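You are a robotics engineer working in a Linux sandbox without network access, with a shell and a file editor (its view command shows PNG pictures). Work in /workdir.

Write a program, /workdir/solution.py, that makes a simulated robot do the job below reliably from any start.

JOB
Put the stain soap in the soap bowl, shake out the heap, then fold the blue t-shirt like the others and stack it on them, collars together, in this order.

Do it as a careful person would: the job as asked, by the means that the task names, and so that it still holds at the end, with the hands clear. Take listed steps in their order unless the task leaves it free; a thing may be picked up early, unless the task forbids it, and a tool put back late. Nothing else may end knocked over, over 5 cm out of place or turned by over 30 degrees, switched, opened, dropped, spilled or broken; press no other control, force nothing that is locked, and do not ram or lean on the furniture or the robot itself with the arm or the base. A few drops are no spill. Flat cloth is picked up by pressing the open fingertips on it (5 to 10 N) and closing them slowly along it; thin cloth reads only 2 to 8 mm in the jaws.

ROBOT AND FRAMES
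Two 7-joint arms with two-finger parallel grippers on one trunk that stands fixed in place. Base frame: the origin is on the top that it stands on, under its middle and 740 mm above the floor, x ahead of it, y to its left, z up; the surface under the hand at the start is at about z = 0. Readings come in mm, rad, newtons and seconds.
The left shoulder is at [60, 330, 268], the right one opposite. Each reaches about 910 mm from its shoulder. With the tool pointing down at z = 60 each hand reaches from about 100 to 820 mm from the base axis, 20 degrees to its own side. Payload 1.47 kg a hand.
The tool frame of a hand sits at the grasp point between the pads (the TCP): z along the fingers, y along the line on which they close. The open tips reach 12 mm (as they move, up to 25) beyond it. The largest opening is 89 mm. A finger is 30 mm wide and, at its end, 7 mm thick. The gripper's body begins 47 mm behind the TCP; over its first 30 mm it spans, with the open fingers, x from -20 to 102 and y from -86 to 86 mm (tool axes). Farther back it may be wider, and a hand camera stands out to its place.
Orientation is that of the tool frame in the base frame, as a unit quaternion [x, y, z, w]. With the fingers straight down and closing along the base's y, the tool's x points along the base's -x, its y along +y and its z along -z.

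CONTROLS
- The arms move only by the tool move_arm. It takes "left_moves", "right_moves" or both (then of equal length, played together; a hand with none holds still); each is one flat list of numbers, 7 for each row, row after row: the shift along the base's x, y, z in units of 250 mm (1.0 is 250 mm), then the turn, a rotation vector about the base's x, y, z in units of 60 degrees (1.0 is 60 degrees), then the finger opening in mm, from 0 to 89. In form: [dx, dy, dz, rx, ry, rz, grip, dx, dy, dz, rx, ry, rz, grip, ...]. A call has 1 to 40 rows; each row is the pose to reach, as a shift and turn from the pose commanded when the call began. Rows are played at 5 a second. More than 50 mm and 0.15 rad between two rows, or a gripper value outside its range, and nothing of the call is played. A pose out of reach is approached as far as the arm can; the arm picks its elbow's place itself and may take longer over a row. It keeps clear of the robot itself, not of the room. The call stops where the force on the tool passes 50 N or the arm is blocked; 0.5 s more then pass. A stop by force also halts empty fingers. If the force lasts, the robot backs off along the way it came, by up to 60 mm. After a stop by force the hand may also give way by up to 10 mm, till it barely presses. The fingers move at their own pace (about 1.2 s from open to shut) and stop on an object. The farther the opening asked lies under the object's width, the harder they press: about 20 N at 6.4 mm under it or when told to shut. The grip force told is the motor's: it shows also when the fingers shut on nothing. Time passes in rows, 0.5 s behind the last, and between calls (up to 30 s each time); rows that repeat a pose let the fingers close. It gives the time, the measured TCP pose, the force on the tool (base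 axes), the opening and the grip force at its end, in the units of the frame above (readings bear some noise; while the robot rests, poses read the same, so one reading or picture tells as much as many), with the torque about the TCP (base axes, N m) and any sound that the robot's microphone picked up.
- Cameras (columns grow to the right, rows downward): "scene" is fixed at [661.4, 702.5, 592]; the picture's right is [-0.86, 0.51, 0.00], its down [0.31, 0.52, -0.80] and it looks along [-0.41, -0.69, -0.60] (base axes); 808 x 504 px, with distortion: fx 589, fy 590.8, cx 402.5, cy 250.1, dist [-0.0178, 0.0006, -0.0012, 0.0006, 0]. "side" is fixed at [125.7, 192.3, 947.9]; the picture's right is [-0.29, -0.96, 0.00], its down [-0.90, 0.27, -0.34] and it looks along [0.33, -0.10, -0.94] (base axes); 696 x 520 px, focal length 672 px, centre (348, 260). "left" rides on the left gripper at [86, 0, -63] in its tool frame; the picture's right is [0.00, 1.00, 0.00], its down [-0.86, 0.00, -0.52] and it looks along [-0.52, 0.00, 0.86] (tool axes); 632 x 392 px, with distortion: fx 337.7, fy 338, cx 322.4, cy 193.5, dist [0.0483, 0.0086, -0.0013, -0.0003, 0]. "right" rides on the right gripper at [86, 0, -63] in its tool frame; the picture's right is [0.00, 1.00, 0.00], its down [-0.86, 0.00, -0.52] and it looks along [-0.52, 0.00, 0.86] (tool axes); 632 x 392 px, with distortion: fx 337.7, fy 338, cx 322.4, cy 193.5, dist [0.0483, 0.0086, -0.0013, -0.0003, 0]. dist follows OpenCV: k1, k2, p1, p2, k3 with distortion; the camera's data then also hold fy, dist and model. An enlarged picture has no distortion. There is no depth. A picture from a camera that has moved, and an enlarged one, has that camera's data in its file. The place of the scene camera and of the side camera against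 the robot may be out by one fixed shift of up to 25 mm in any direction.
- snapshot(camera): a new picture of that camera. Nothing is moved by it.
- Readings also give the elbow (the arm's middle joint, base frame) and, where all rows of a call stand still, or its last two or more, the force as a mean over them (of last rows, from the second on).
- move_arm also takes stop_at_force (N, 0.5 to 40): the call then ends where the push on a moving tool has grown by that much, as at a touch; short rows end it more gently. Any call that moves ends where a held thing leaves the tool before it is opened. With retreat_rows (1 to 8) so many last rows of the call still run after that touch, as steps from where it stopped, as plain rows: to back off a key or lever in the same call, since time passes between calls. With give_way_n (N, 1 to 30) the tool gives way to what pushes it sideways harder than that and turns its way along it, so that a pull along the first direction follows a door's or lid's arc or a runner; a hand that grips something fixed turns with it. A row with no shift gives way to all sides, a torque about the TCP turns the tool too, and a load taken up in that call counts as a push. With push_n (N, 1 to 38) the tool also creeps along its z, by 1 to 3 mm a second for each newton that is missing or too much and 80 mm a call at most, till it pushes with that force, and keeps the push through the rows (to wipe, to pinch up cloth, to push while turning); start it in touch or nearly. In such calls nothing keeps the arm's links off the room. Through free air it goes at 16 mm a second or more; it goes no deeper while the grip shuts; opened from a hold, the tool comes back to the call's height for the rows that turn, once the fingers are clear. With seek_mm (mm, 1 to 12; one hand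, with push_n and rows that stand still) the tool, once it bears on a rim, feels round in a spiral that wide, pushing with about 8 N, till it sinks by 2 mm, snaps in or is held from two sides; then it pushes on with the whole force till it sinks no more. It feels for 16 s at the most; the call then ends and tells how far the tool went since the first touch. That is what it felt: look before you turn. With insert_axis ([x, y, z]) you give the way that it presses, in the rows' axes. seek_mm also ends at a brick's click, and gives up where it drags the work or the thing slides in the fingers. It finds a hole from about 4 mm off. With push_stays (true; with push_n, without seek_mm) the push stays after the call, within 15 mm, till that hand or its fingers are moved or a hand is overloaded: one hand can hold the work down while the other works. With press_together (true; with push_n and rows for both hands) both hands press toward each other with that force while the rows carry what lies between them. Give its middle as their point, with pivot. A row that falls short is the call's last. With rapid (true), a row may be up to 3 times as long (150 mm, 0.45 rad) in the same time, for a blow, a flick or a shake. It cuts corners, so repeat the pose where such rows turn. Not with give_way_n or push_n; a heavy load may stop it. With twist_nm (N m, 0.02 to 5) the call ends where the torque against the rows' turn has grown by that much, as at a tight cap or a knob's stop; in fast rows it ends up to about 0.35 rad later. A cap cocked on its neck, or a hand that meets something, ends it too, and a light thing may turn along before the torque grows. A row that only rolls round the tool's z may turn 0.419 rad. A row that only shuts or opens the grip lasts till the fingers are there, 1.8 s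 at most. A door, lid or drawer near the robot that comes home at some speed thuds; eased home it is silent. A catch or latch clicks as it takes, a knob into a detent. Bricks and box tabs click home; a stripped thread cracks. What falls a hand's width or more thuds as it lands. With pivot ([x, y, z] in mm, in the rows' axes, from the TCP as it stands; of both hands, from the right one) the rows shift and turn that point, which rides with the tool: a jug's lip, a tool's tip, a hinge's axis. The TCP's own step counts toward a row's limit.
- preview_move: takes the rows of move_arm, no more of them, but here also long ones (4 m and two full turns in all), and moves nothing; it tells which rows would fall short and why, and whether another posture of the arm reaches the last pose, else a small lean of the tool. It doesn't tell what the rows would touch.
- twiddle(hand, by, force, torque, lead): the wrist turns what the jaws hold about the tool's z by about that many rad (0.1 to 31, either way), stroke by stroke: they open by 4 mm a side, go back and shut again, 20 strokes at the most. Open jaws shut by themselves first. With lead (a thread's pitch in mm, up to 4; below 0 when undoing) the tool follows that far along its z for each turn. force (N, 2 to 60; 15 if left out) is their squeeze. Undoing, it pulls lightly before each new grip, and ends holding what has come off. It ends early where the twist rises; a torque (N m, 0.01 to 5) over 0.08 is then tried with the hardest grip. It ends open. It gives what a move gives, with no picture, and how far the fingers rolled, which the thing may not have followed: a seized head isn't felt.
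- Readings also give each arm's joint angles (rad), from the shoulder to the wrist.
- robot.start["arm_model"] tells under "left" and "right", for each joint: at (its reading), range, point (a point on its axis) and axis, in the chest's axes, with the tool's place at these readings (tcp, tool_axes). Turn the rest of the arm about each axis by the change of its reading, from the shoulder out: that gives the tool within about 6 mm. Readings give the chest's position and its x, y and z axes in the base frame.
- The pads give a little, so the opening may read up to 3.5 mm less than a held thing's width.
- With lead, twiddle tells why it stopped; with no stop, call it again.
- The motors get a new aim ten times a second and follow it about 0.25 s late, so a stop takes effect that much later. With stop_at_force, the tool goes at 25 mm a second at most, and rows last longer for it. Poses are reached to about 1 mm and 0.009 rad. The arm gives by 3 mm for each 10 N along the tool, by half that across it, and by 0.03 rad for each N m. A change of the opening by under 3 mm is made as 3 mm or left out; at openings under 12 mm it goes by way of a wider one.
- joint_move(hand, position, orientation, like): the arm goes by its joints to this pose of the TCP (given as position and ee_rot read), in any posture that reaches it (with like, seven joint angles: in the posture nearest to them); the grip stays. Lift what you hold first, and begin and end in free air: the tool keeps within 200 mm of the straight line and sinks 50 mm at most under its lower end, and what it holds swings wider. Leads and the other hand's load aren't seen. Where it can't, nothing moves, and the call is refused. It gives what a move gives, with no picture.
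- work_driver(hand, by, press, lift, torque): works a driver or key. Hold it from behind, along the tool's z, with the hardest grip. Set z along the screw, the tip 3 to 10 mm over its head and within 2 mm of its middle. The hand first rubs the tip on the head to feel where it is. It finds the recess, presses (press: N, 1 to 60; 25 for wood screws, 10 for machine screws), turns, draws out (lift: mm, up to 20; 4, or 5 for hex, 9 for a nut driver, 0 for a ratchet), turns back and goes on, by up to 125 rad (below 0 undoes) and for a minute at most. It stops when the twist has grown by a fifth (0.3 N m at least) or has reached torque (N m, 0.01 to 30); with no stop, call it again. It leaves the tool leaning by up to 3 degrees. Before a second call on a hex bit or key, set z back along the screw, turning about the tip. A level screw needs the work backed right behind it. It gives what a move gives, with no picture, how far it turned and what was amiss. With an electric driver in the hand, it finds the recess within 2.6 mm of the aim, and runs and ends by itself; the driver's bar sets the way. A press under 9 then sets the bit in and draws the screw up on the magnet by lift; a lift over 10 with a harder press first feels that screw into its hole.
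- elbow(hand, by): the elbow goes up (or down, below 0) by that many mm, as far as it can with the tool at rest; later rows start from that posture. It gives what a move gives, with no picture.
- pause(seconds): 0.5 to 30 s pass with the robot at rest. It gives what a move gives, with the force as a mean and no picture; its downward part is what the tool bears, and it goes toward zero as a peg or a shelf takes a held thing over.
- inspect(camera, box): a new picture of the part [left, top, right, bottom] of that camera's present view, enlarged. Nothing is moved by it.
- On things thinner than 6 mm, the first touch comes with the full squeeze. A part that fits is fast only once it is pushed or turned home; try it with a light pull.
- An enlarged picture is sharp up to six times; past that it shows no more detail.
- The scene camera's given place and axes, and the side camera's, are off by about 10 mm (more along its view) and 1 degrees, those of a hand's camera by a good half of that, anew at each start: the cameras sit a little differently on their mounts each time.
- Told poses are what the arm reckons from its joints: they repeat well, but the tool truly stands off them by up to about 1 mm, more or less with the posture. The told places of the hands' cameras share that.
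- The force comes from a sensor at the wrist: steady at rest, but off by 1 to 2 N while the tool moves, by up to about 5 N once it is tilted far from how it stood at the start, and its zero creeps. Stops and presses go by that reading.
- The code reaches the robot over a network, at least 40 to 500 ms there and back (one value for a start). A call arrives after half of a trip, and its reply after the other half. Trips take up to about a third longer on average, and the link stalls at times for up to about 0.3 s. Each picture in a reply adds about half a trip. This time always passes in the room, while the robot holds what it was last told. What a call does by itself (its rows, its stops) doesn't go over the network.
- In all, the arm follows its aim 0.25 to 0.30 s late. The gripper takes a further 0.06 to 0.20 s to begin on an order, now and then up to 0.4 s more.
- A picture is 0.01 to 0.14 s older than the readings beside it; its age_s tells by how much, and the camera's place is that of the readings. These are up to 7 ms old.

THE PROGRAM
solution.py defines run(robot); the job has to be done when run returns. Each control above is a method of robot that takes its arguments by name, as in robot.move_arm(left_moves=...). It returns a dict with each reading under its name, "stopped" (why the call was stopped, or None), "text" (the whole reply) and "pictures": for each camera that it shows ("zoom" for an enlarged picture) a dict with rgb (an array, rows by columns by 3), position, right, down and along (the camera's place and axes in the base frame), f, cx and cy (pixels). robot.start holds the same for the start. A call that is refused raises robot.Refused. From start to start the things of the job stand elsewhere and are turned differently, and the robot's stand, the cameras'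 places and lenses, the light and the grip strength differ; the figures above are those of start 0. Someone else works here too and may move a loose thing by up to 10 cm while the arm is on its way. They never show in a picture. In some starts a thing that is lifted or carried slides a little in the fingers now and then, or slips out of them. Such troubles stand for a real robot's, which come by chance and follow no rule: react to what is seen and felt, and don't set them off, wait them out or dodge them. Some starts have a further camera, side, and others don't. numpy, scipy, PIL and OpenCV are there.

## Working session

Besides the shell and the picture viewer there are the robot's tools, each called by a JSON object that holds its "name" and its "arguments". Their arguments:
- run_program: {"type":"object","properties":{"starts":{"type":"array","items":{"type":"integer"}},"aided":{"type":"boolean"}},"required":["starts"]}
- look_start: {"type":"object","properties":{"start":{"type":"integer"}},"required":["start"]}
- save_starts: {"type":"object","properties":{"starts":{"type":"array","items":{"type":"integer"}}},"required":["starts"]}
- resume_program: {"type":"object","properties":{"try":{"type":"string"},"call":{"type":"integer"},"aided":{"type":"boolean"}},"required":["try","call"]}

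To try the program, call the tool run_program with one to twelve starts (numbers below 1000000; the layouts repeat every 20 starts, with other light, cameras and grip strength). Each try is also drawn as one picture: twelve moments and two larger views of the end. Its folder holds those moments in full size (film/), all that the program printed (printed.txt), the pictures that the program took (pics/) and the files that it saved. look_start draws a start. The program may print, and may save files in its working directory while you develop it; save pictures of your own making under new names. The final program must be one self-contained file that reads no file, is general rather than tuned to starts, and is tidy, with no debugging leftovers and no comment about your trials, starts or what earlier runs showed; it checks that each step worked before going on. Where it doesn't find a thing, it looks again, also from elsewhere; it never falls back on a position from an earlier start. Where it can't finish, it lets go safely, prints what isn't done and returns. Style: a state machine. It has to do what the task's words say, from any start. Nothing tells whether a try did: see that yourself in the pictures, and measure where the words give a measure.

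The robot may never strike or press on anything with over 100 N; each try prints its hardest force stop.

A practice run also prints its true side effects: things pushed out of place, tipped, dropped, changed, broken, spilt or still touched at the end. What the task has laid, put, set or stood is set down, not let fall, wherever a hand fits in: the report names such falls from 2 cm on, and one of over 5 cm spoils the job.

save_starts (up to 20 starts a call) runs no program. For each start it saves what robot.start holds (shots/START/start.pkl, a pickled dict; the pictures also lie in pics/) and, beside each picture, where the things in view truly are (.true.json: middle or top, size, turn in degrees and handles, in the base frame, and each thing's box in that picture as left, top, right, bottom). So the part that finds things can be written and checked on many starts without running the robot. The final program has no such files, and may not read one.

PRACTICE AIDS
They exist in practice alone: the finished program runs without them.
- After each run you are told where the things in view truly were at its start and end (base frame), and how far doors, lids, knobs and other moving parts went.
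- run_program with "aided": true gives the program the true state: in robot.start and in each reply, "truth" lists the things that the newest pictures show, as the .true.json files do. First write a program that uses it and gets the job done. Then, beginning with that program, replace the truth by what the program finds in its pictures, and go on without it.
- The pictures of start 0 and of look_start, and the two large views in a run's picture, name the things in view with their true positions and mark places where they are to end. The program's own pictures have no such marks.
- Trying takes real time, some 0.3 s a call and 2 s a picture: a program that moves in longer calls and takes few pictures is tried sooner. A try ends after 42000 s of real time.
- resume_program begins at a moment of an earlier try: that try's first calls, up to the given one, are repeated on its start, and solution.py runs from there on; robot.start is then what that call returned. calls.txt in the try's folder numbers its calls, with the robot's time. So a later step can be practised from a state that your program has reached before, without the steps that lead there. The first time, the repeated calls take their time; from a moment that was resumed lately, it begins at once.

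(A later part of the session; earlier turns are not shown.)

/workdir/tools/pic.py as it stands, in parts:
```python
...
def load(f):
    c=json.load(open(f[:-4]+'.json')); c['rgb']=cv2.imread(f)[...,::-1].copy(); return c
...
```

```bash
cd /workdir; cat src/dev_log.py src/e4.py
```

```text
# ---- development only
import os, time, traceback, json
START = int(os.getcwd().split('start')[-1].split('_')[0]) if '_start' in os.getcwd() else 0
LOG = open('log.txt', 'a') if '_start' in os.getcwd() else None
T0 = time.time()
def log(*a): print(*a, file=LOG, flush=True)
def r0(v): return np.round(np.array(v, float)).astype(int).tolist()
class Spy:
    def __init__(s, robot):
        s.r = robot; s.start = robot.start; s.Refused = robot.Refused; s.n = 0; s.truth = {}; s.note(robot.start)
    def note(s, L):
        for t in L.get('truth') or []: s.truth[t['name']] = t
    def __getattr__(s, name):
        def call(**kw):
            t = time.time(); s.n += 1
            try: L = getattr(s.r, name)(**kw)
            except s.Refused as e: log(s.n, name, 'REFUSED', e); raise
            s.note(L); head = '%d %s t %.1f real %.0f' % (s.n, name, L.get('time_s', 0), time.time() - t)
            if name in ('snapshot', 'inspect'):
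                b = [x for x in L.get('truth') or [] if 'blue' in x['name']]
                log(head, kw.get('camera'), {k: (b[0].get(k) if k in ('lies_open', 'top_z') else r0(b[0].get(k, 0))) for k in ('own_corners', 'neck', 'lies_open', 'top_z')} if b else '')
                if LOG and L.get('truth'): json.dump(L['truth'], open('truth_%03d.json' % s.n, 'w'))
            elif name == 'preview_move': log(head, L['text'][:600])
            else:
                hs = [h for h in HANDS if h + '_moves' in kw or kw.get('hand') == h] or HANDS
                n = len(kw.get(hs[0] + '_moves', [])) // 7
                odd = [l for l in L['text'].split('\n') if any(w in l for w in ('reach', 'meet', 'short', 'sound', 'thud'))]
                log(head, n or '', {k: v for k, v in kw.items() if k in ('push_n', 'stop_at_force', 'rapid')} or '', *['%s %s %s %s' % (h[0].upper(), r0(L[h + '_position']), L[h + '_opening'], L[h + '_force']) for h in hs], L['stopped'] or '', odd or '', '| q', *[np.round(L[h + '_joint angles'], 1).tolist() for h in hs])
            return L
        return call
    def thing(s, name): return [t for k, t in s.truth.items() if name in k][0]
#          stage 1 pair, hem inset, side fold, half fold, carry
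V = {23: ('S1c1', 15, 'two', 'B45', 1), 25: ('S1c1', 26, 'sym', 'A45', 45), 27: ('c3c1', 15, 'two', 'A0', 90), 28: ('c3c1', 26, 'sym', 'A45', 2),
     29: ('S1c0', 15, 'sym', 'B0', 45), 31: ('S1c0', 26, 'two', 'A1', 2), 33: ('c3c0', 20, 'sym', 'A1', 1), 34: ('c2c1', 20, 'two', 'B45', 1),
     35: ('c2c1', 20, 'sym', 'B1', 45), 30: ('S1c1', 20, 'two', 'B0', 90), 259: ('c3c1', 20, 'sym', 'A45', 90), 26: ('S1c1', 20, 'sym', 'B45', 45)}
FAR = {3: 680, 5: 690, 7: 630, 8: 710, 9: 680, 11: 690, 13: 700, 14: 650, 15: 660, 10: 680, 19: 690, 6: 690}
LEANS = ((0, 0), (20, 2), (35, 6), (-15, 3))
def low(xy, lean, z=0): return at(xy, z + 13 * abs(np.sin(np.radians(lean))))
def survey(g):
    for h in HANDS: g.robot.snapshot(camera=h)
    g.rest()
    for h in HANDS:
        s = SIDE[h]
        for p, c in (((400, 330 * s, 560), 0), ((400, 0, 560), -70 * s), ((480, 330 * s, 400), 60 * s)):
            g.jump(h, (np.array(p, float), tool(c, 31))); g.robot.snapshot(camera=h)
        g.rest([h])
def look(g, c, z=570):
    h = 'left' if c[1] > -60 else 'right'
    g.rest([OTHER[h]]); g.set_grip([h], 89)
    g.jump(h, (at((np.clip(c[0] - 60, 300, 400), c[1]), z), tool(0, 31))); g.robot.snapshot(camera=h)
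    g.shift([h], np.array([60, 140 * SIDE[h], -30.]), step=120, hold=2); g.robot.snapshot(camera=h); g.robot.snapshot(camera='scene')
    return g.robot.thing('blue')
def soap(g):
    for k in range(3):
        s = g.robot.thing('stain'); b = np.array(g.robot.thing('soap bowl')['centre'][:2]); c = np.array(s['centre'][:2])
        if norm(c - b) < 40: return
        best = []
        for h in HANDS:
            O = []
            for flip, (lean, cost), turn in itertools.product((0, 180), LEANS, (0, 45, -45, 90, -90, 135, -135)):
                R, Q = tool(s['yaw'] + flip, lean), tool(s['yaw'] + flip + turn, lean)
                O.append(Option([(at(c, 190), R), (low(c, lean, 4), R), (at(c, 190), R), (at(b, 150), Q), (low(b, lean, 10), Q), (at(b, 130), Q)], cost + abs(turn) / 90))
            best.append(g.choose({h: O}))
        ch, cost = min(best, key=lambda b: b[1]); (h, o), = ch.items(); log('soap', h, cost)
        g.approach(ch, 70); g.robot.snapshot(camera=h)
        if norm(np.array(g.robot.thing('stain')['centre'][:2]) - c) > 5: continue
        try:
            g.move({h: o.path[1:2]}); g.set_grip([h], 36); g.move({h: o.path[2:5]}); g.set_grip([h], 58); g.move({h: o.path[5:]})
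        except Trouble as e: log('soap trouble', e); g.set_grip([h], 70); g.shift([h], np.array([0, 0, 120.]))
        g.robot.snapshot(camera=h); look(g, (400, 0))
def place(g, outline):
    pile = g.robot.thing('red'); bowl = np.array(g.robot.thing('soap bowl')['centre'][:2]); out = []
    P = np.concatenate([np.linspace(a, b, 6) for a, b in zip(outline, outline[1:] + outline[:1])])
    for th in range(-20, 41, 5):
        u, n = unit(th), unit(th + 90)
        X, Y = [a.ravel() for a in np.meshgrid(np.arange(150, 400, 10.), np.arange(-300, 300, 10.))]
        W = np.c_[X, Y][:, None] + P[:, :1] * u + P[:, 1:] * n; D = W - pile['centre'][:2]
        dp = norm(np.maximum(np.stack([abs(D @ unit(pile['yaw'])) - 120, abs(D @ unit(pile['yaw'] + 90)) - 125], -1), 0))
        o = lambda x: np.maximum(x, 0).max(1) ** 2
        c = o(50 - dp) + o(125 - norm(W - bowl)) * 2 + o(W[..., 0] - FAR.get(START % 20, 680) + 10) + o(170 - norm(W)) + sum(o(215 - norm(W - [60, 330 * s])) for s in (1, -1))
        c = c + .2 * th ** 2 + .002 * Y ** 2 + .01 * (X - 200) ** 2; i = c.argmin(); out.append((c[i], np.array([X[i], Y[i]]), th))
    c, e, th = min(out, key=lambda a: a[0]); log('place', round(c), e, th); return e, th
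def pinch(g, ch, z=8):
    g.move({h: [(o.path[1][0] + [0, 0, z], o.path[1][1])] for h, o in ch.items()})
    g.play({h: [(g.pose[h], g.grip[h])] * (4 + z // 4) + [(g.pose[h], 0)] for h in ch}, push_n=7)
    for h in ch: g.grip[h] = 0
def release(g, ch, w=40):
    g.set_grip(ch, w); g.move({h: o.path[-1:] for h, o in ch.items()}, step=40)
def lay_path(h, p, cam, lean, lean1, pitch, turn, end, th, span, far):
    u, n = unit(th), unit(th + 90) * SIDE[h] * span / 2; R = tool(cam, lean); c1 = cam + turn
    hang = end + u * 250; A = tool(c1, pitch, th); Q = tool(c1, lean1)
    return [(at(p, 170), R), (low(p, lean), R), (at(p, 170), R), (at(hang + n, 610), A), (at(end + u * far + n, 540), A), (at(end + u * (far - 40) + n, 420), A),
            (at(end + u * 250 + n, 170), tool(c1, 20, th)), (at(end + u * 80 + n, 50), Q), (low(end + n, lean1, 8), Q), (at(end + n, 130), Q)]
def spread(g, grips, outline, span=None, z=8, far=540):
    end, th = place(g, outline); best = []
    for order in (grips, grips[::-1]):
        turn = wrap(th + 90 - heading(order[0][0] - order[1][0]))
        if abs(turn) > 130: continue
        O = {}
        for h, (p, closing) in zip(HANDS, order):
            O[h] = []
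            for flip, (lean, c0), (lean1, c1), pitch, extra in itertools.product((90, -90), LEANS, LEANS[::3], (40, 58), (0,) if span else (0, 45, -45)):
                a = (h, p, closing + flip, lean, lean1, pitch, turn + extra, end, th)
                O[h].append(Option(lay_path(*a, span or 380, far), c0 + c1 + abs(extra) / 20, args=a))
        best.append(g.choose(O))
    ch, cost = min(best, key=lambda b: b[1]); log('spread', [round(b[1], 1) for b in best], {h: r0(o.args[2:7]) for h, o in ch.items()})
    if cost > 60: raise Trouble('no plan')
    g.approach(ch, 45)
    for h in ch: g.robot.snapshot(camera=h)
    pinch(g, ch, z)
    d = norm(grips[0][0] - grips[1][0]); d = min(d, span or d)
    path = lambda d: {h: lay_path(*o.args, d, far) for h, o in ch.items()}
    g.move({h: p[2:4] for h, p in path(d).items()}, step=80)
    if min(g.opening(h) for h in ch) < .8: log('MISSED'); g.move({h: p[6:9] for h, p in path(d).items()}, step=80); release(g, ch); return
    if not span:
        g.move({h: p[3:4] for h, p in path(470).items()}, stop_at_force=2.5); d = norm(g.pose['left'][0] - g.pose['right'][0]) - 15; log('span', d)
    P = path(d); u = at(unit(th), 0)
    g.play({h: [((P[h][3][0] + a * u + [0, 0, b], P[h][3][1]), 0) for a, b in ((0, 0), (70, -40), (-50, -10), (70, -40), (-50, -10), (70, -40), (0, 0))] for h in ch}, rapid=True)
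    g.robot.snapshot(camera='scene')
    E = path(d - 12)
    g.move({h: P[h][4:8] + E[h][8:9] for h in ch}, step=70)
    for h in ch: ch[h].path = E[h]
    release(g, ch)
def fold(g, jobs, hands=None, tag=''):
    """jobs: (from, to, closing, turn); the cloth goes over in an arc"""
    best = []
    for order in hands or (itertools.permutations(HANDS, len(jobs))):
        O = {}
        for h, (p, q, closing, turn, z1) in zip(order, jobs):
            O[h] = []; r = norm(q - p) / 2
            for flip, (lean, c0), (lean1, c1) in itertools.product((90, -90), LEANS, LEANS):
                R, Q = tool(closing + flip, lean), tool(closing + flip + turn, lean1)
                arc = [(at(p + (q - p) * s, 8 + r * k + z1 * s), between((p, R), (q, Q), s)[1]) for s, k in ((.12, .4), (.35, .72), (.6, .72), (.85, .35))]
                O[h].append(Option([(at(p, 130), R), (low(p, lean), R)] + arc + [(low(q, lean1, z1), Q), (at(q + (q - p) / r * 8, 130), Q)], c0 + c1))
        best.append(g.choose(O))
    ch, cost = min(best, key=lambda b: b[1]); log('fold', tag, [round(b[1], 1) for b in best], list(ch))
    if cost > 40: return False
    g.approach(ch, 45); pinch(g, ch, 8 if 'side' in tag else 16)
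    g.move({h: o.path[2:7] for h, o in ch.items()}, step=35); g.robot.snapshot(camera='scene'); release(g, ch)
    return True
def carry(g, grips, out, flip, side=False):
    pile = g.robot.thing('red'); th = wrap(pile['yaw'] - 90, 180); pc = np.array(pile['centre'][:2])
    turn = wrap(th - (out if flip else out + 180)); u = unit(th + 90 * side); end = pc - u * (92 if side else 105)
    if side: out = out + 90 * (-1 if flip else 1)
    mid = np.mean([p for p, _ in grips], 0); best = []
    for order in itertools.permutations(HANDS, len(grips)):
        O = {}
        for h, (p, closing) in zip(order, grips):
            O[h] = []; rel = p - mid; off = unit(heading(rel) + turn) * norm(rel); e = end + off; base = g.arms[h].base
            t = turn - (2 * wrap(closing - out, 180) if flip and abs(wrap(closing - out, 180)) < 60 else 0)
            def air(xy, z, cam, more=0): return at(xy, z), tool(cam, np.clip((norm(xy - base) - 600) / 4.2, 0, 75) + more, heading(xy - base))
            for f, (lean, c0), more, far in itertools.product((90, -90), LEANS, (0, 12), (240, 200, 160)):
                R = tool(closing + f, lean); c1 = closing + f + t; back = p - unit(out) * 170
                if side: via = [(at(p - unit(out) * 20, 90), R), air(p, 150, closing + f), air(e + u * 270, 160, c1), air(e + u * 200, 160, c1), air(e + u * 110, 130, c1), air(e + u * 30, 85, c1)]
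                else: via = [(at(p - unit(out) * 70, 150), R), air(back, 330, closing + f), air(e + u * far, 335, c1, more), air(e + u * (far - 10), 260, c1, more), air(e + u * far / 2, 170, c1, more), air(e + u * 30, 85, c1, more)]
                O[h].append(Option([(at(p, 130), R), (low(p, lean), R)] + via + [air(e, 58, c1, more), air(e - u * 10, 160, c1, more)], c0 + more / 6 + (240 - far) / 4))
        best.append(g.choose(O))
    ch, cost = min(best, key=lambda b: b[1]); log('carry', turn, [round(b[1], 1) for b in best], list(ch))
    if cost > 80: return
    g.approach(ch, 65); pinch(g, ch, 24)
    g.move({h: o.path[2:5] for h, o in ch.items()}); g.robot.snapshot(camera='scene')
    g.move({h: o.path[5:9] for h, o in ch.items()}, step=35); release(g, ch, 45)
def corners(b, c, u):
    C = np.array(b['corners'])[:, :2]; n = np.array([-u[1], u[0]]); o = np.argsort(C @ u); a, f = C[o[:2]], C[o[2:]]
    return a[np.argsort(-a @ n)], f[np.argsort(-f @ n)]
def end_grips(E, out, kind, ia=15, ib=22):
    u, n = unit(out), (E[0] - E[1]) / norm(E[0] - E[1])
    if kind == 1: return [(E.mean(0) - ia * u, out)]
    return [(E[i] - u * {0: ia, 45: 17, 90: ib}[kind] - s * n * {0: ib, 45: 17, 90: ia}[kind], heading(u * np.cos(np.radians(kind)) + s * n * np.sin(np.radians(kind)))) for i, s in ((0, 1), (1, -1))]
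def main(g):
    pair, inset, side, half, cry = V.get(START, V[23]); R = g.robot
    survey(g); soap(g)
    b = look(g, R.thing('blue')['centre']); c = np.array(b['centre'][:2]); a = heading(np.array(b['neck'][:2]) - c)
    def heap(x, y, closing): return c + x * unit(a) + y * unit(a + 90), a + closing
    H = {'S1': heap(66, -84, 40), 'c3': heap(108, -2, 90), 'c1': heap(-112, 6, 90), 'c0': heap(-8, 78, 90), 'c2': heap(24, -88, 10)}
    spread(g, [H[pair[:2]], H[pair[2:]]], [(0, 220), (380, 190), (380, -190), (0, -220)], z=20, far=480)
    FULL = [(0, 178), (290, 178), (320, 245), (420, 260), (480, 70), (480, -70), (420, -260), (320, -245), (290, -178), (0, -178)]
    for k in range(3):
        b = look(g, R.thing('blue')['centre']); oc = np.array(b['own_corners'])[:, :2]; c = np.array(b['centre'][:2]); nk = np.array(b['neck'][:2])
        if k and b['lies_open'] > .8 or time.time() - T0 > 3600 or k == 2: break
        if norm(oc[0] - oc[1]) > 230:
            n = (oc[0] - oc[1]) / norm(oc[0] - oc[1]); u = np.array([-n[1], n[0]]); u *= np.sign(u @ (c - oc[0])); G = []
            for p, s in ((oc[0], 1), (oc[1], -1)): G.append((p - s * n * 19 + u * inset, heading(u)))
            spread(g, G, FULL, 312)
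        else:
            spread(g, [(p + 15 * (c - p) / norm(c - p), heading(p - c)) for p in oc[2:]], [(0, 250), (380, 190), (380, -190), (0, -250)], far=480)
    if b['lies_open'] < .7: return
    hem = oc[:2].mean(0); u = (nk - hem) / norm(nk - hem); n = np.array([-u[1], u[0]]); th = heading(u)
    def over(p, z1=14):
        s = np.sign((p - hem) @ n); p = p - s * n * 15
        return p, p - 2 * s * n * (s * (p - hem) @ n - 100), th + 90, 0, z1
    hems = sorted(oc[:2] + 20 * u, key=lambda p: -(p @ n)); sl = sorted(oc[2:], key=lambda p: -(p @ n))
    for i in (0, 1):
        if side == 'two' and fold(g, [over(hems[i]), over(sl[i], 18)], tag='side'): b = look(g, c); continue
        fold(g, [over(sl[i], 18)], tag='side sleeve')
        if side == 'two': fold(g, [over(hems[i])], tag='side hem')
        b = look(g, c)
    if side == 'sym':
        if not fold(g, [over(p) for p in hems], tag='side hems'):
            for p in hems: fold(g, [over(p)], tag='side hem')
        b = look(g, c)
    near, far = corners(b, c, u); kind = int(half[1:])
    E, T, out = (near, far, th + 180) if half[0] == 'B' else (far, near, th); L = abs((far.mean(0) - near.mean(0)) @ u)
    G = end_grips(E, out, kind)
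    fold(g, [(p, p - unit(out) * (L - 36), cl, -2 * wrap(cl - out, 180), 26) for p, cl in G], tag='half')
    b = look(g, T.mean(0) + unit(out) * 100); near, far = corners(b, c, u)
    out += 180
    if cry == 2: carry(g, end_grips(np.array([near[1], far[1]]), th - 90, 1, 22), out, False, True)
    else: carry(g, end_grips(far if half[0] == 'B' else near, out, cry, 20, 25), out, half[0] == 'B')
    look(g, R.thing('red')['centre'])
def run(robot):
    g = Rig(Spy(robot))
    try: main(g)
    except Trouble as e:
        log('TROUBLE', e); print('trouble', e)
        try: g.robot.snapshot(camera='scene')
        except Exception: pass
    except Exception: log(traceback.format_exc()); print('crash')
```

```bash
cd /workdir; for f in tools/*.py; do echo "### $f"; cat $f; done; cat /tmp/t.py; ls runs/008_start25 runs/008_start25/pics | head -120; cat runs/008_start25/log.txt | cut -c1-170 | head -60
```

```text
### tools/fake.py
"""Kinematics-only stand-in for the robot, to catch code errors and unreachable poses."""
import pickle, json, glob, numpy as np, cv2, sys
from scipy.spatial.transform import Rotation as Rot
exec(open('/workdir/dev/kin.py').read())
class Fake:
    class Refused(Exception): pass
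    def __init__(s, n):
        s.start = pickle.load(open(f'/workdir/shots/{n%20}/start.pkl', 'rb')); T = {}
        for f in glob.glob(f'/workdir/shots/{n%20}/pics/*.true.json'):
            for t in json.load(open(f))['things']: T[t['name']] = t
        s.start['truth'] = list(T.values()); s.st = dict(s.start); s.t = 0
        s.C = {h: Chain(s.start['arm_model'][h], np.array(s.start['chest position'])) for h in ('left', 'right')}
        s.q = {h: s.C[h].at.copy() for h in s.C}
    def rep(s):
        for h in s.C:
            p, R = s.C[h].fk(s.q[h])[:2]; s.st[h + '_position'] = p.tolist(); s.st[h + '_ee_rot'] = Rot.from_matrix(R).as_quat().tolist(); s.st[h + '_joint angles'] = s.q[h].tolist()
        s.st['time_s'] = round(s.t, 1); s.st['text'] = ''
        return dict(s.st)
    def joint_move(s, hand, position, orientation, like):
        s.q[hand], e, a = s.C[hand].ik(like, np.array(position), Rot.from_quat(orientation).as_matrix(), 100); s.t += 4
        return s.rep()
    def balls(s, h):
        t, R, P, A = s.C[h].fk(s.q[h]); out = []
        def seg(a, b, r, n): out.extend(np.r_[a + (b - a) * k, r] for k in np.linspace(0, 1, n))
        seg(P[0] - [0, 0, 230], P[0], 60, 4); seg(P[0], P[2], 62, 6); seg(P[3], P[4], 55, 8); seg(P[4], P[6], 50, 3); seg(P[6], t - 75 * R[:, 2], 46, 3)
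        seg(t - 62 * R[:, 2] - 55 * R[:, 1], t - 62 * R[:, 2] + 55 * R[:, 1], 28, 4); seg(t - 30 * R[:, 2], t + 10 * R[:, 2], 18, 3); seg(t + R @ [86, 0, -70], t + R @ [86, 0, -70], 24, 1)
        return np.array(out)
    def move_arm(s, left_moves=None, right_moves=None, rapid=False, **kw):
        M = {h: np.array(m).reshape(-1, 7) for h, m in (('left', left_moves), ('right', right_moves)) if m is not None}
        Z = {h: s.C[h].fk(s.q[h])[:2] for h in M}; prev = {h: (np.zeros(3), Rot.identity()) for h in M}
        n = len(list(M.values())[0]); s.calls = getattr(s, 'calls', 0) + 1
        for i in range(n):
            for h in M:
                r = M[h][i]; p0, R0 = Z[h]; pp, pr = prev[h]
                dR = Rot.from_rotvec(r[3:6] * np.pi / 3); k = 3 if rapid else 1
                assert np.linalg.norm(r[:3] * 250 - pp) <= 50 * k and (dR * pr.inv()).magnitude() <= .15 * k
                pp = r[:3] * 250; prev[h] = pp, dR; q0 = s.q[h]
                s.q[h], e, a = s.C[h].ik(s.q[h], p0 + pp, dR.as_matrix() @ R0)
                if e > 2 or a > .02 or np.abs(s.q[h] - q0).max() > .9: print('   !! ', s.calls, h, 'row', i, (p0 + pp).round(), round(e), round(a, 2), s.q[h].round(2))
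                s.st[h + '_opening'] = r[6]
            a, b = s.balls('left'), s.balls('right')
            D = np.linalg.norm(a[:, None, :3] - b[None, :, :3], axis=2) - a[:, None, 3] - b[None, :, 3]
            if D.min() < 25: print('   near', s.calls, i, D.min().round(), np.unravel_index(D.argmin(), D.shape))
            for h, x in (('left', a), ('right', b)):
                z = (x[4:24, 2] - x[4:24, 3])
                if z.min() < 50: print('   low', s.calls, h, i, z.min().round(), z.argmin() + 4)
        s.t += n * .2 + .6
        return s.rep()
    def snapshot(s, camera): return s.start
    def pause(s, seconds): s.t += seconds; return s.rep()
### tools/fake2.py
"""Kinematics-only stand-in, with a crude scripted truth, for catching code errors."""
import sys; sys.path.insert(0,'/workdir/tools')
from fake import *
class Fake2(Fake):
    def __init__(s,n):
        super().__init__(n); s.T=s.start['truth']; s.held={}
    def rep(s):
        r=super().rep(); r['truth']=s.T; r['stopped']=None; return r
    def snapshot(s,camera): return s.rep()
    def move_arm(s,**kw):
        r=super().move_arm(**kw)
        for h in('left','right'):
            if r[h+'_opening']==0: s.st[h+'_opening']=r[h+'_opening']=3.
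        return r
### tools/geo.py
import numpy as np, cv2
def project(cam,P):
    P=np.asarray(P,float); d=P-np.asarray(cam['position'])
    z=d@np.asarray(cam['along']); z=np.where(z<1,1e-3,z)
    x=d@np.asarray(cam['right'])/z; y=d@np.asarray(cam['down'])/z
    if cam.get('dist') is not None:
        k1,k2,p1,p2,k3=cam['dist']; r2=np.minimum(x*x+y*y,3); s=1+k1*r2+k2*r2*r2+k3*r2**3
        x,y=x*s+2*p1*x*y+p2*(r2+2*x*x),y*s+p1*(r2+2*y*y)+2*p2*x*y
    return np.stack([cam['f']*x+cam['cx'],cam.get('fy',cam['f'])*y+cam['cy']],-1)
def ortho(cam,z=0,x0=-200,x1=1100,y0=-1000,y1=900,s=3.):
    X,Y=np.meshgrid(np.arange(x1,x0,-s),np.arange(y1,y0,-s),indexing='ij')
    uv=project(cam,np.stack([X,Y,X*0+z],-1)).astype(np.float32)
    return cv2.remap(cam['rgb'],uv[...,0],uv[...,1],cv2.INTER_LINEAR)
### tools/mont.py
import sys, cv2, numpy as np
def mont(files, cols, out, w=None, labels=None):
    ims=[]
    for i,f in enumerate(files):
        im=cv2.imread(f) if isinstance(f,str) else f
        if im is None: im=np.zeros((100,160,3),np.uint8)
        if w: im=cv2.resize(im,(w,int(im.shape[0]*w/im.shape[1])),interpolation=cv2.INTER_AREA)
        im=im.copy()
        lab=labels[i] if labels else (f[-28:] if isinstance(f,str) else str(i))
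        cv2.putText(im,lab,(3,14),0,0.45,(0,0,0),3);cv2.putText(im,lab,(3,14),0,0.45,(0,255,255),1)
        ims.append(im)
    H=max(i.shape[0] for i in ims);W=max(i.shape[1] for i in ims)
    rows=(len(ims)+cols-1)//cols
    M=np.zeros((rows*H,cols*W,3),np.uint8)
    for k,i in enumerate(ims):
        M[k//cols*H:k//cols*H+i.shape[0],k%cols*W:k%cols*W+i.shape[1]]=i
    cv2.imwrite(out,M)
if __name__=='__main__':
    mont(sys.argv[4:],int(sys.argv[2]),sys.argv[1],int(sys.argv[3]) or None)
### tools/pic.py
import json, cv2, numpy as np, sys, glob
sys.path.insert(0,'/workdir/tools')
from geo import *
def load(f):
    c=json.load(open(f[:-4]+'.json')); c['rgb']=cv2.imread(f)[...,::-1].copy(); return c
def grid(im,x1,y1,s,step=100):
    im=im.copy(); h,w=im.shape[:2]
    for x in range(int(x1//step*step),int(x1-h*s),-step):
        r=int((x1-x)/s); cv2.line(im,(0,r),(w,r),(255,255,0),1); cv2.putText(im,str(x),(2,r-2),0,.35,(255,255,255))
    for y in range(int(y1//step*step),int(y1-w*s),-step):
        c=int((y1-y)/s); cv2.line(im,(c,0),(c,h),(255,255,0),1); cv2.putText(im,str(y),(c+2,10),0,.35,(255,255,255))
    return im
### tools/stages.py
"""ortho of each look (the picture before each scene snapshot that follows two hand snapshots)"""
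import sys,re,os; sys.path.insert(0,'/workdir/tools')
from pic import *
def looks(d):
    fs=sorted(glob.glob(d+'/pics/*.png')); out=[]
    for i,f in enumerate(fs):
        if 'scene' in f and i>4 and 'scene' not in fs[i-1] and fs[i-1][-8:]==fs[i-2][-8:] and load(fs[i-2])['position'][2]>550: out.append(fs[i-2])
    return out
if __name__=='__main__':
    rows=[]; s=float(sys.argv[2]); skip=int(sys.argv[3]); N=int(sys.argv[4])
    for d in sys.argv[5:]:
        row=[]
        for f in looks(d)[skip:skip+N]:
            c=load(f); y=round(c['position'][1]/50)*50; o=ortho(c,3,100,740,y-330,y+330,s); o=cv2.addWeighted(o,.85,grid(o,740,y+330,s),.15,0)
            cv2.putText(o,d.split('start')[1]+':'+os.path.basename(f)[:3],(40,25),0,.6,(255,255,255),2); row.append(o)
        if row: rows.append(np.hstack(row+[row[0]*0]*(N-len(row))))
    cv2.imwrite(sys.argv[1],np.vstack(rows)[...,::-1])
### tools/zoomlook.py
import sys; sys.path.insert(0,'/workdir/tools')
from pic import *
def blue(im):
    f=im.astype(np.float32)+4; return (np.log(f[...,2]/f[...,1])>.08)&(np.log(f[...,2]/f[...,0])>.3)
def crop(f,half=200,s=.85,z=3):
    c=load(f); o=ortho(c,z,100,740,-750,500,4); m=cv2.erode(blue(o).astype(np.uint8),np.ones((5,5))); r,k=np.nonzero(m); x,y=740-4*(r.min()+r.max())/2,500-4*(k.min()+k.max())/2
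    x,y=round(x),round(y); o=ortho(c,z,x-half,x+half,y-half,y+half,s); o=cv2.addWeighted(o,.88,grid(o,x+half,y+half,s),.12,0)
    cv2.putText(o,f.split('start')[1].replace('/pics/',':')[:-4],(40,25),0,.6,(255,255,255),2); return o
if __name__=='__main__':
    out,cols,half,s=sys.argv[1],int(sys.argv[2]),int(sys.argv[3]),float(sys.argv[4]); I=[]
    for a in sys.argv[6:]:
        a=a.split(':'); I.append(crop(glob.glob(f'/workdir/runs/{sys.argv[5]}_start{a[0]}/pics/{int(a[1]):03d}_*.png')[0],half,s,float(a[2]) if len(a)>2 else 3))
    I+=[I[0]*0]*(-len(I)%cols); cv2.imwrite(out,np.vstack([np.hstack(I[i:i+cols]) for i in range(0,len(I),cols)])[...,::-1])
import sys,time; sys.path.insert(0,'tools'); from fake2 import *
src=open('solution.py').read()
G={}; exec(src,G)
for st in ([int(a) for a in sys.argv[1:]] or G['V']):
    G={}; exec(src,G); G['START']=st; G['log']=lambda *a: None if str(a[0])[0].isdigit() else print('  ',*a)
    f=Fake2(st); print('start',st,G['V'][st]); b=[t for t in f.T if 'blue' in t['name']][0]; unit=G['unit']
    sp=G['spread']; pl=G['place']; S={'k':0}
    def place(g,o): S['p']=pl(g,o); return S['p']
    def W(a,c): e,th=S['p']; return list(e+a*unit(th)+c*unit(th+90))+[2]
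    def spread(g,*a,**k):
        sp(g,*a,**k); S['k']+=1
        if S['k']==1: b.update(own_corners=[W(340,170),W(350,-170),W(0,200),W(0,-200)],neck=W(0,0),centre=W(180,0),lies_open=.6)
        else: b.update(own_corners=[W(-15,175),W(-15,-175),W(380,255),W(380,-255)],neck=W(455,0),centre=W(230,0),lies_open=.95,corners=[W(-15,107),W(-15,-107),W(465,107),W(465,-107)])
    fo=G['fold']
    def fold(g,*a,**k):
        r=fo(g,*a,**k)
        if k.get('tag')=='half': b['corners']=[W(a,c) for a in((225,465) if G['V'][st][3][0]=='B' else(-15,225)) for c in(107,-107)]
        return r
    so=G['soap']
    def soap(g):
        lk=G['look']
        def look(*a): s=g.robot.thing('stain'); s['centre']=g.robot.thing('soap bowl')['centre']; return lk(*a)
        G['look']=look; so(g); G['look']=lk
    G.update(place=place,spread=spread,fold=fold,soap=soap); t=time.time(); G['run'](f); print('  sim',round(f.t),'cpu',round(time.time()-t))
runs/008_start25:
calls.txt
film
film.png
log.txt
pics
printed.txt
solution.py
truth_001.json
truth_002.json
truth_006.json
truth_008.json
truth_010.json
truth_013.json
truth_015.json
truth_017.json
truth_021.json
truth_027.json
truth_031.json
truth_033.json
truth_034.json
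truth_037.json
truth_039.json
truth_040.json
truth_045.json
truth_046.json
truth_052.json
truth_059.json
truth_061.json
truth_062.json
truth_067.json
truth_068.json
truth_073.json
truth_080.json
truth_082.json
truth_083.json
truth_090.json
truth_095.json
truth_097.json
truth_098.json
truth_105.json
truth_111.json
truth_113.json
truth_114.json
truth_121.json
truth_130.json
truth_135.json
truth_137.json
truth_138.json
truth_146.json
truth_152.json
truth_154.json
truth_155.json
truth_163.json
truth_170.json
truth_172.json
truth_173.json

runs/008_start25/pics:
000_left.json
000_left.png
000_right.json
000_right.png
000_scene.json
000_scene.png
000_side.json
000_side.png
001_left.json
001_left.png
002_right.json
002_right.png
007_left.json
007_left.png
009_left.json
009_left.png
012_left.json
012_left.png
015_right.json
015_right.png
018_right.json
018_right.png
020_right.json
020_right.png
025_right.json
025_right.png
033_right.json
033_right.png
038_left.json
038_left.png
041_left.json
041_left.png
042_scene.json
042_scene.png
045_left.json
045_left.png
048_left.json
048_left.png
049_scene.json
049_scene.png
055_left.json
055_left.png
056_right.json
056_right.png
065_scene.json
065_scene.png
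074_right.json
074_right.png
076_right.json
076_right.png
077_scene.json
077_scene.png
083_left.json
083_left.png
084_right.json
084_right.png
090_scene.json
090_scene.png
099_left.json
099_left.png
101_left.json
1 snapshot t 0.0 real 1 left {'own_corners': [[586, -60, 2], [509, -66, 1], [507, 57, 1], [555, -125, 3]], 'neck': [425, 24, 2], 'lies_open': 0.17, 'top_z': 128.0}
2 snapshot t 0.0 real 2 right {'own_corners': [[586, -60, 2], [509, -66, 1], [507, 57, 1], [555, -125, 3]], 'neck': [425, 24, 2], 'lies_open': 0.17, 'top_z': 128.0}
3 joint_move t 3.9 real 11   R [326, -370, 384] 88.8 [-0.5, -0.4, -0.4]   | q [-0.2, -0.8, -0.0, 2.3, 0.0, 1.5, -0.2]
4 joint_move t 7.5 real 9   L [326, 370, 384] 88.8 [0.0, 0.1, -0.2]   | q [-0.2, -0.8, -0.0, 2.3, 0.0, 1.5, -0.2]
5 joint_move t 9.1 real 6   L [388, 330, 581] 88.8 [-0.2, 0.1, -0.1]   | q [-0.0, -0.7, 0.0, 1.8, 0.0, 1.5, -0.0]
6 snapshot t 0.0 real 2 left {'own_corners': [[586, -60, 2], [509, -66, 1], [507, 57, 1], [555, -125, 3]], 'neck': [425, 24, 2], 'lies_open': 0.17, 'top_z': 128.0}
7 joint_move t 11.7 real 6   L [396, 14, 580] 88.8 [-0.2, 0.0, -0.2]   | q [0.6, -0.2, 0.0, 1.4, 0.3, 1.5, -0.6]
8 snapshot t 0.0 real 2 left {'own_corners': [[586, -60, 2], [509, -66, 1], [507, 57, 1], [555, -125, 3]], 'neck': [425, 24, 2], 'lies_open': 0.17, 'top_z': 128.0}
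9 joint_move t 15.8 real 11   L [474, 319, 420] 88.8 [0.0, 0.2, -0.2]   | q [0.3, -0.3, 0.0, 2.0, -0.5, 1.4, 1.4]
10 snapshot t 0.0 real 2 left {'own_corners': [[586, -60, 2], [509, -66, 1], [507, 57, 1], [555, -125, 3]], 'neck': [425, 24, 2], 'lies_open': 0.17, 'top_z': 128.0}
11 joint_move t 18.7 real 8   L [326, 369, 384] 88.8 [-0.1, 0.2, 0.0]   | q [-0.2, -0.8, -0.0, 2.3, 0.0, 1.5, -0.2]
12 joint_move t 20.4 real 5   R [388, -329, 581] 88.8 [-1.8, -0.1, -0.8]   | q [0.0, -0.7, 0.0, 1.8, 0.0, 1.5, 0.0]
13 snapshot t 0.0 real 2 right {'own_corners': [[586, -60, 2], [509, -66, 1], [507, 57, 1], [555, -125, 3]], 'neck': [425, 24, 2], 'lies_open': 0.17, 'top_z': 128.0}
14 joint_move t 23.0 real 6   R [396, -12, 581] 88.8 [-0.1, -0.2, -0.6]   | q [0.6, -0.2, 0.0, 1.4, 0.3, 1.5, -0.6]
15 snapshot t 0.0 real 2 right {'own_corners': [[586, -60, 2], [509, -66, 1], [507, 57, 1], [555, -125, 3]], 'neck': [425, 24, 2], 'lies_open': 0.17, 'top_z': 128.0}
16 joint_move t 27.1 real 11   R [474, -318, 421] 88.8 [-1.4, 0.7, 0.2]   | q [0.2, -0.3, 0.1, 2.0, -0.5, 1.4, 1.4]
17 snapshot t 0.0 real 2 right {'own_corners': [[586, -60, 2], [509, -66, 1], [507, 57, 1], [555, -125, 3]], 'neck': [425, 24, 2], 'lies_open': 0.17, 'top_z': 128.0}
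18 joint_move t 30.0 real 8   R [326, -370, 384] 88.8 [-0.6, -0.1, -0.4]   | q [-0.2, -0.8, -0.0, 2.3, 0.0, 1.5, -0.2]
soap right 0.0
19 move_arm t 31.4 real 5 1  R [326, -370, 384] 69.9 [-0.4, -0.1, -0.2]   | q [-0.2, -0.8, -0.0, 2.3, 0.0, 1.5, -0.2]
20 joint_move t 34.1 real 7   R [449, -252, 213] 69.9 [-0.1, 0.4, 0.2]   | q [0.2, -0.2, -0.0, 2.3, -0.0, 1.0, -1.8]
21 snapshot t 0.0 real 1 right {'own_corners': [[586, -60, 2], [509, -66, 1], [507, 57, 1], [555, -125, 3]], 'neck': [425, 24, 2], 'lies_open': 0.17, 'top_z': 128.0}
22 move_arm t 35.9 real 4 4  R [450, -253, 28] 69.9 [-0.2, 0.7, 0.0]   | q [0.2, 0.2, -0.0, 2.5, 0.0, 0.5, -1.8]
23 move_arm t 37.4 real 5 1  R [449, -253, 28] 44.9 [0.1, 0.0, 0.4]   | q [0.2, 0.2, -0.0, 2.5, 0.0, 0.5, -1.8]
24 move_arm t 42.5 real 21 18  R [249, 212, 35] 44.9 [0.4, 0.2, -0.5]   | q [0.8, 0.7, 0.4, 1.8, -0.4, 0.8, -0.6]
25 move_arm t 44.5 real 8 1  R [249, 212, 34] 58.4 [0.3, 0.1, 0.2]   | q [0.8, 0.7, 0.4, 1.8, -0.4, 0.8, -0.6]
26 move_arm t 45.9 real 5 3  R [249, 212, 154] 58.4 [0.1, -0.1, 0.3]   | q [0.8, 0.5, 0.5, 1.7, -0.3, 1.0, -0.6]
27 snapshot t 0.0 real 2 right {'own_corners': [[586, -60, 2], [509, -66, 1], [507, 57, 1], [555, -125, 3]], 'neck': [425, 24, 2], 'lies_open': 0.17, 'top_z': 128.0}
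28 joint_move t 48.7 real 8   R [326, -370, 384] 58.4 [0.1, 0.4, -0.4]   | q [-0.2, -0.8, -0.0, 2.3, 0.0, 1.5, -0.2]
29 move_arm t 49.6 real 4 1  L [326, 370, 384] 88.8 [-0.2, 0.2, -0.2]   | q [-0.2, -0.8, -0.0, 2.3, 0.0, 1.5, -0.2]
30 joint_move t 52.1 real 7   L [327, 0, 590] 88.8 [-0.2, 0.2, -0.1]   | q [1.1, -0.1, 0.1, 1.3, -0.5, 1.8, 1.0]
31 snapshot t 0.0 real 1 left {'own_corners': [[586, -60, 2], [509, -66, 1], [507, 57, 1], [555, -125, 3]], 'neck': [425, 24, 2], 'lies_open': 0.17, 'top_z': 128.0}
32 move_arm t 54.0 real 5 4 {'rapid': True} L [388, 140, 561] 88.8 [-0.2, 0.3, 0.0]   | q [1.1, -0.5, -0.2, 1.7, -0.5, 1.6, 0.8]
33 snapshot t 0.0 real 2 left {'own_corners': [[586, -60, 2], [509, -66, 1], [507, 57, 1], [555, -125, 3]], 'neck': [425, 24, 2], 'lies_open': 0.17, 'top_z': 128.0}
34 snapshot t 0.0 real 2 scene {'own_corners': [[586, -60, 2], [509, -66, 1], [507, 57, 1], [555, -125, 3]], 'neck': [425, 24, 2], 'lies_open': 0.17, 'top_z': 128.0}
35 move_arm t 55.4 real 3 1  L [388, 140, 560] 88.8 [-0.2, 0.0, -0.2]   | q [1.1, -0.5, -0.2, 1.7, -0.5, 1.6, 0.8]
36 joint_move t 57.8 real 7   L [388, -42, 591] 88.8 [-0.2, 0.3, -0.1]   | q [1.1, 0.1, 0.0, 1.0, -0.5, 1.8, 0.9]
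37 snapshot t 0.0 real 2 left {'own_corners': [[586, -60, 2], [509, -66, 1], [507, 57, 1], [555, -125, 3]], 'neck': [425, 24, 2], 'lies_open': 0.17, 'top_z': 128.0}
38 move_arm t 60.3 real 6 4 {'rapid': True} L [448, 97, 561] 88.8 [-0.3, 0.3, -0.1]   | q [0.9, -0.3, -0.1, 1.5, -0.4, 1.5, 0.7]
39 snapshot t 0.0 real 2 left {'own_corners': [[586, -60, 2], [509, -66, 1], [507, 57, 1], [555, -125, 3]], 'neck': [425, 24, 2], 'lies_open': 0.17, 'top_z': 128.0}
40 snapshot t 0.0 real 2 scene {'own_corners': [[586, -60, 2], [509, -66, 1], [507, 57, 1], [555, -125, 3]], 'neck': [425, 24, 2], 'lies_open': 0.17, 'top_z': 128.0}
place 80 [ 250. -130.] 10
spread [np.float64(9.7)] {'left': [271, 0, 0, 58, -14], 'right': [321, 0, -15, 58, -14]}
41 joint_move t 63.2 real 7   L [326, 370, 384] 88.8 [-0.1, 0.0, 0.1]   | q [-0.2, -0.8, -0.0, 2.3, 0.0, 1.5, -0.2]
42 move_arm t 64.9 real 4 1  L [326, 370, 384] 45.2 [-0.2, 0.1, 0.0] R [326, -370, 383] 45.2 [-0.6, 0.1, 0.2]   | q [-0.2, -0.8, -0.0, 2.3, 0.0, 1.5, -0.2] [-0.2, -0.8, -
43 joint_move t 67.0 real 6   L [509, 63, 194] 45.2 [-0.1, 0.0, 0.0]   | q [0.5, 0.2, 0.0, 1.9, -0.0, 1.0, -1.0]
44 joint_move t 69.4 real 9   R [592, -118, 194] 45.2 [0.0, 0.5, 0.2]   | q [0.4, 0.4, 0.0, 1.7, -0.0, 1.1, 1.1]
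45 snapshot t 0.0 real 2 left {'own_corners': [[586, -60, 2], [509, -66, 1], [507, 57, 1], [555, -125, 3]], 'neck': [425, 24, 2], 'lies_open': 0.17, 'top_z': 128.0}
46 snapshot t 0.0 real 2 right {'own_corners': [[586, -60, 2], [509, -66, 1], [507, 57, 1], [555, -125, 3]], 'neck': [425, 24, 2], 'lies_open': 0.17, 'top_z': 128.0}
47 move_arm t 72.2 real 26 4  L [510, 64, 45] 45.2 [-0.1, -0.1, -0.1] R [592, -117, 45] 45.2 [0.5, -0.2, 0.4]   | q [0.5, 0.4, 0.0, 2.0, -0.0, 0.7, -1.0] [0.4, 0.6, 0.0, 
48 move_arm t 79.7 real 465 10 {'push_n': 7} L [512, 62, 28] 4.8 [-1.6, -0.1, 8.0] R [594, -117, 30] 6.4 [-0.5, -0.7, 6.8]   | q [0.5, 0.5, 0.0, 2.0, -0.0, 0.6, -1.0] [0.
49 move_arm t 83.1 real 154 9 {'rapid': True} L [457, 10, 616] 4.4 [-0.3, 0.3, -0.4] R [492, -188, 617] 6.0 [-2.5, 0.0, -1.8]   | q [0.7, -0.1, 0.4, 1.4, -0.9, 1.4, -0.8]
50 move_arm t 89.5 real 328 3 {'stop_at_force': 2.5} L [434, 140, 616] 4.4 [0.1, -2.4, -0.3] R [514, -318, 616] 6.0 [-2.7, 2.1, -1.3] stopped in row 3 (left hand): the fo
span 450.57725221793953
51 move_arm t 91.7 real 133 7 {'rapid': True} L [436, 133, 625] 4.4 [-1.1, -1.0, 0.8] R [514, -314, 626] 6.0 [-2.7, -0.1, 0.2]   | q [0.7, -0.5, 0.1, 1.8, -0.8, 1.2, -1.0
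52 snapshot t 0.0 real 11 scene {'own_corners': [[494, -313, 352], [388, 1, 331], [467, 129, 610], [546, -308, 549]], 'neck': [478, -98, 447], 'lies_open': 0.18, 'top_z':
53 move_arm t 96.2 real 176 17 {'rapid': True} L [212, 87, 34] 4.4 [0.1, 0.1, 0.5] R [292, -351, 35] 6.0 [1.2, 0.5, 0.3]   | q [1.0, -0.2, 0.0, 2.9, -0.0, 0.4, -0.8] [0.2
54 move_arm t 98.5 real 80 1  L [212, 87, 33] 40.4 [-0.3, 0.3, 0.1] R [292, -353, 36] 40.0 [1.1, 0.3, 0.6]   | q [1.0, -0.2, 0.0, 2.9, -0.0, 0.4, -0.8] [0.2, -0.2, -0.5, 
55 move_arm t 100.0 real 47 4  L [211, 87, 154] 40.4 [-0.5, 0.2, 0.1] R [292, -353, 155] 40.0 [1.5, 0.1, 0.5]   | q [1.0, -0.6, -0.0, 2.8, -0.0, 0.9, -0.8] [0.2, -0.6, -0
56 joint_move t 102.2 real 10   L [326, 370, 383] 40.4 [-0.3, 0.1, -0.1]   | q [-0.2, -0.8, -0.0, 2.3, 0.0, 1.5, -0.2]
```

```bash
cd /workdir; ls shots/0 shots/0/pics; cat shots/0/pics/*scene.true.json; cat shots/0/pics/*left.json; for i in $(seq 0 19); do echo -n "$i:"; ls shots/$i/pics/*.png | wc -l; done | tr '\n' ' '
```

```text
shots/0:
pics
start.pkl

shots/0/pics:
000_left.json
000_left.png
000_left.true.json
000_right.json
000_right.png
000_right.true.json
000_scene.json
000_scene.png
000_scene.true.json
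000_side.json
000_side.png
000_side.true.json
{"time_s": 0.0, "things": [{"name": "stain soap", "centre": [476.0, -74.0, 13.0], "size": [70.0, 45.0, 25.0], "yaw": 106.0, "tilt": 0, "foot_top_z": [0.0, 25.0], "box": [214, 237, 261, 271]}, {"name": "bowl", "top": [259.0, 418.0, 5.0], "size": [78.0, 78.0], "yaw": 177.0}, {"name": "blue painting t-shirt", "centre": [502.0, 127.0, 35.0], "corners": [[501.0, 33.0, 10.0], [629.0, 108.0, 4.0], [487.0, 230.0, 6.0], [382.0, 143.0, 7.0]], "top_z": 128.0, "own_corners": [[578.0, 155.0, 2.0], [516.0, 108.0, 1.0], [447.0, 211.0, 1.0], [587.0, 85.0, 3.0]], "lies_open": 0.17, "neck": [397.0, 137.0, 2.0], "box": [171, 256, 356, 391]}, {"name": "folded red t-shirt", "centre": [483.0, -268.0, 31.0], "size": [215.0, 244.0, 21.0], "yaw": 79.0, "tilt": 0, "foot_top_z": [21.0, 41.0], "box": [127, 161, 266, 233]}, {"name": "folded yellow t-shirt", "centre": [477.0, -255.0, 10.0], "size": [215.0, 244.0, 21.0], "yaw": 78.0, "tilt": 0, "foot_top_z": [-2.0, 22.0], "box": [133, 178, 270, 243]}, {"name": "soap bowl", "centre": [259.0, 418.0, 18.0], "size": [128.0, 125.0, 35.0], "yaw": 177.0, "tilt": 0, "foot_top_z": [0.0, 35.0], "box": [504, 357, 616, 455]}]}{"position": [272.1, 293.7, 426.0], "right": [-0.0008, 1.0, -0.0002], "down": [0.8547, 0.0008, 0.519], "along": [0.519, 0.0003, -0.8547], "f": 337.7, "cx": 322.4, "cy": 193.5, "fy": 338.0, "dist": [0.0483, 0.0086, -0.0013, -0.0003, 0], "model": "radial", "age_s": 0.022}0:4 1:4 2:4 3:4 4:4 5:4 6:4 7:4 8:4 9:4 10:4 11:4 12:4 13:4 14:4 15:4 16:4 17:4 18:4 19:4 
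```

```bash
cd /workdir; python3 tools/mont.py view/all_scene.jpg 4 480 $(for i in $(seq 0 19); do echo shots/$i/pics/000_scene.png; done); python3 - <<'E'
import json,glob
for i in range(20):
    T={}
    for f in glob.glob(f'shots/{i}/pics/*.true.json'):
        for t in json.load(open(f))['things']: T[t['name']]=t
    c=json.load(open(f'shots/{i}/pics/000_scene.json'))
    print(i,[ (k[:12],[int(x) for x in t['centre'][:2]],t.get('yaw')) for k,t in T.items() if 'centre' in t], c['position'])
E
```

```text
0 [('stain soap', [476, -74], 106.0), ('blue paintin', [502, 127], None), ('folded red t', [483, -268], 79.0), ('folded yello', [477, -255], 78.0), ('soap bowl', [259, 418], 177.0)] [661.4, 702.5, 592.0]
1 [('stain soap', [472, 70], -159.0), ('blue paintin', [523, 277], None), ('soap bowl', [180, 511], 169.0), ('small canvas', [380, 870], -3.0), ('folded red t', [523, -167], 88.0), ('folded yello', [517, -161], 87.0)] [908.7, 829.6, 913.5]
2 [('stain soap', [559, 149], -105.0), ('blue paintin', [422, 212], None)] [957.4, -139.1, 658.5]
3 [('stain soap', [445, -253], -134.0), ('blue paintin', [516, -133], None), ('soap bowl', [241, 172], 150.0), ('folded red t', [520, -513], 97.0), ('folded yello', [510, -514], 96.0)] [820.4, -14.3, 776.7]
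4 [('stain soap', [448, -125], -19.0), ('blue paintin', [582, 86], None), ('folded red t', [478, -323], 72.0), ('folded yello', [474, -315], 71.0), ('black pan ra', [643, -322], -90.0), ('soap bowl', [211, 319], 155.0), ('small rinsin', [640, -462], -90.0)] [1012.3, 118.4, 766.2]
5 [('stain soap', [449, -253], 117.0), ('blue paintin', [508, -43], None), ('soap bowl', [249, 212], -178.0), ('folded red t', [491, -531], 114.0), ('folded yello', [483, -530], 112.0)] [1095.3, 431.1, 871.3]
6 [('stain soap', [440, -188], 51.0), ('blue paintin', [574, 91], None), ('soap bowl', [228, 275], 160.0), ('folded red t', [479, -396], 79.0), ('folded yello', [474, -383], 78.0)] [1035.8, -30.5, 1028.6]
7 [('stain soap', [443, -216], 117.0), ('blue paintin', [453, -10], None), ('folded red t', [429, -473], 111.0), ('soap bowl', [218, 321], -169.0), ('folded yello', [420, -474], 109.0)] [1010.3, 262.3, 1027.8]
8 [('stain soap', [459, -254], -157.0), ('blue paintin', [543, -20], None), ('soap bowl', [259, 236], 166.0), ('folded red t', [479, -518], 78.0), ('folded yello', [474, -506], 76.0)] [757.1, 468.9, 632.2]
9 [('stain soap', [472, -263], 5.0), ('blue paintin', [544, -21], None), ('folded red t', [479, -444], 72.0), ('folded yello', [474, -437], 71.0), ('soap bowl', [210, 205], -166.0)] [1193.8, 355.9, 774.8]
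10 [('stain soap', [500, -140], 157.0), ('blue paintin', [549, 61], None), ('soap bowl', [217, 288], -156.0), ('folded red t', [486, -386], 98.0), ('folded yello', [476, -389], 96.0)] [743.0, -115.8, 786.1]
11 [('stain soap', [499, -306], -162.0), ('blue paintin', [486, -85], None), ('folded red t', [513, -505], 102.0), ('folded yello', [503, -508], 101.0), ('soap bowl', [263, 270], -171.0)] [820.8, 220.2, 789.8]
12 [('stain soap', [586, 172], -96.0), ('blue paintin', [410, 200], None)] [729.0, 366.1, 858.1]
13 [('stain soap', [479, -313], 31.0), ('blue paintin', [492, -61], None), ('soap bowl', [200, 226], 170.0), ('folded red t', [476, -527], 85.0), ('folded yello', [470, -518], 83.0)] [918.6, 322.0, 1124.2]
14 [('stain soap', [407, -235], -127.0), ('blue paintin', [443, 1], None), ('soap bowl', [195, 224], -163.0), ('folded red t', [439, -479], 80.0), ('folded yello', [433, -466], 78.0)] [1014.1, 427.9, 897.7]
15 [('stain soap', [501, -285], -142.0), ('blue paintin', [523, -45], None), ('folded red t', [509, -480], 106.0), ('soap bowl', [159, 183], 176.0), ('folded yello', [500, -484], 104.0)] [737.2, 271.1, 789.6]
16 [('stain soap', [450, 75], -128.0), ('blue paintin', [570, 269], None), ('soap bowl', [236, 541], -158.0), ('folded red t', [509, -200], 70.0), ('folded yello', [504, -193], 69.0), ('small canvas', [380, 870], -3.0)] [-17.5, 845.2, 626.7]
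17 [('stain soap', [486, -161], -64.0), ('blue paintin', [485, 17], None), ('soap bowl', [224, 367], 163.0)] [896.7, -122.3, 649.8]
18 [('stain soap', [431, 25], 123.0), ('blue paintin', [464, 206], None), ('soap bowl', [207, 482], 173.0), ('small canvas', [330, 820], -3.0), ('folded red t', [448, -241], 119.0), ('folded yello', [440, -241], 118.0), ('palette', [670, 820], 5.0)] [660.7, -108.2, 769.8]
19 [('stain soap', [493, -156], 89.0), ('blue paintin', [496, 17], None), ('soap bowl', [220, 365], -169.0), ('folded red t', [509, -409], 77.0), ('folded yello', [503, -397], 76.0)] [1185.5, 130.5, 904.5]
```

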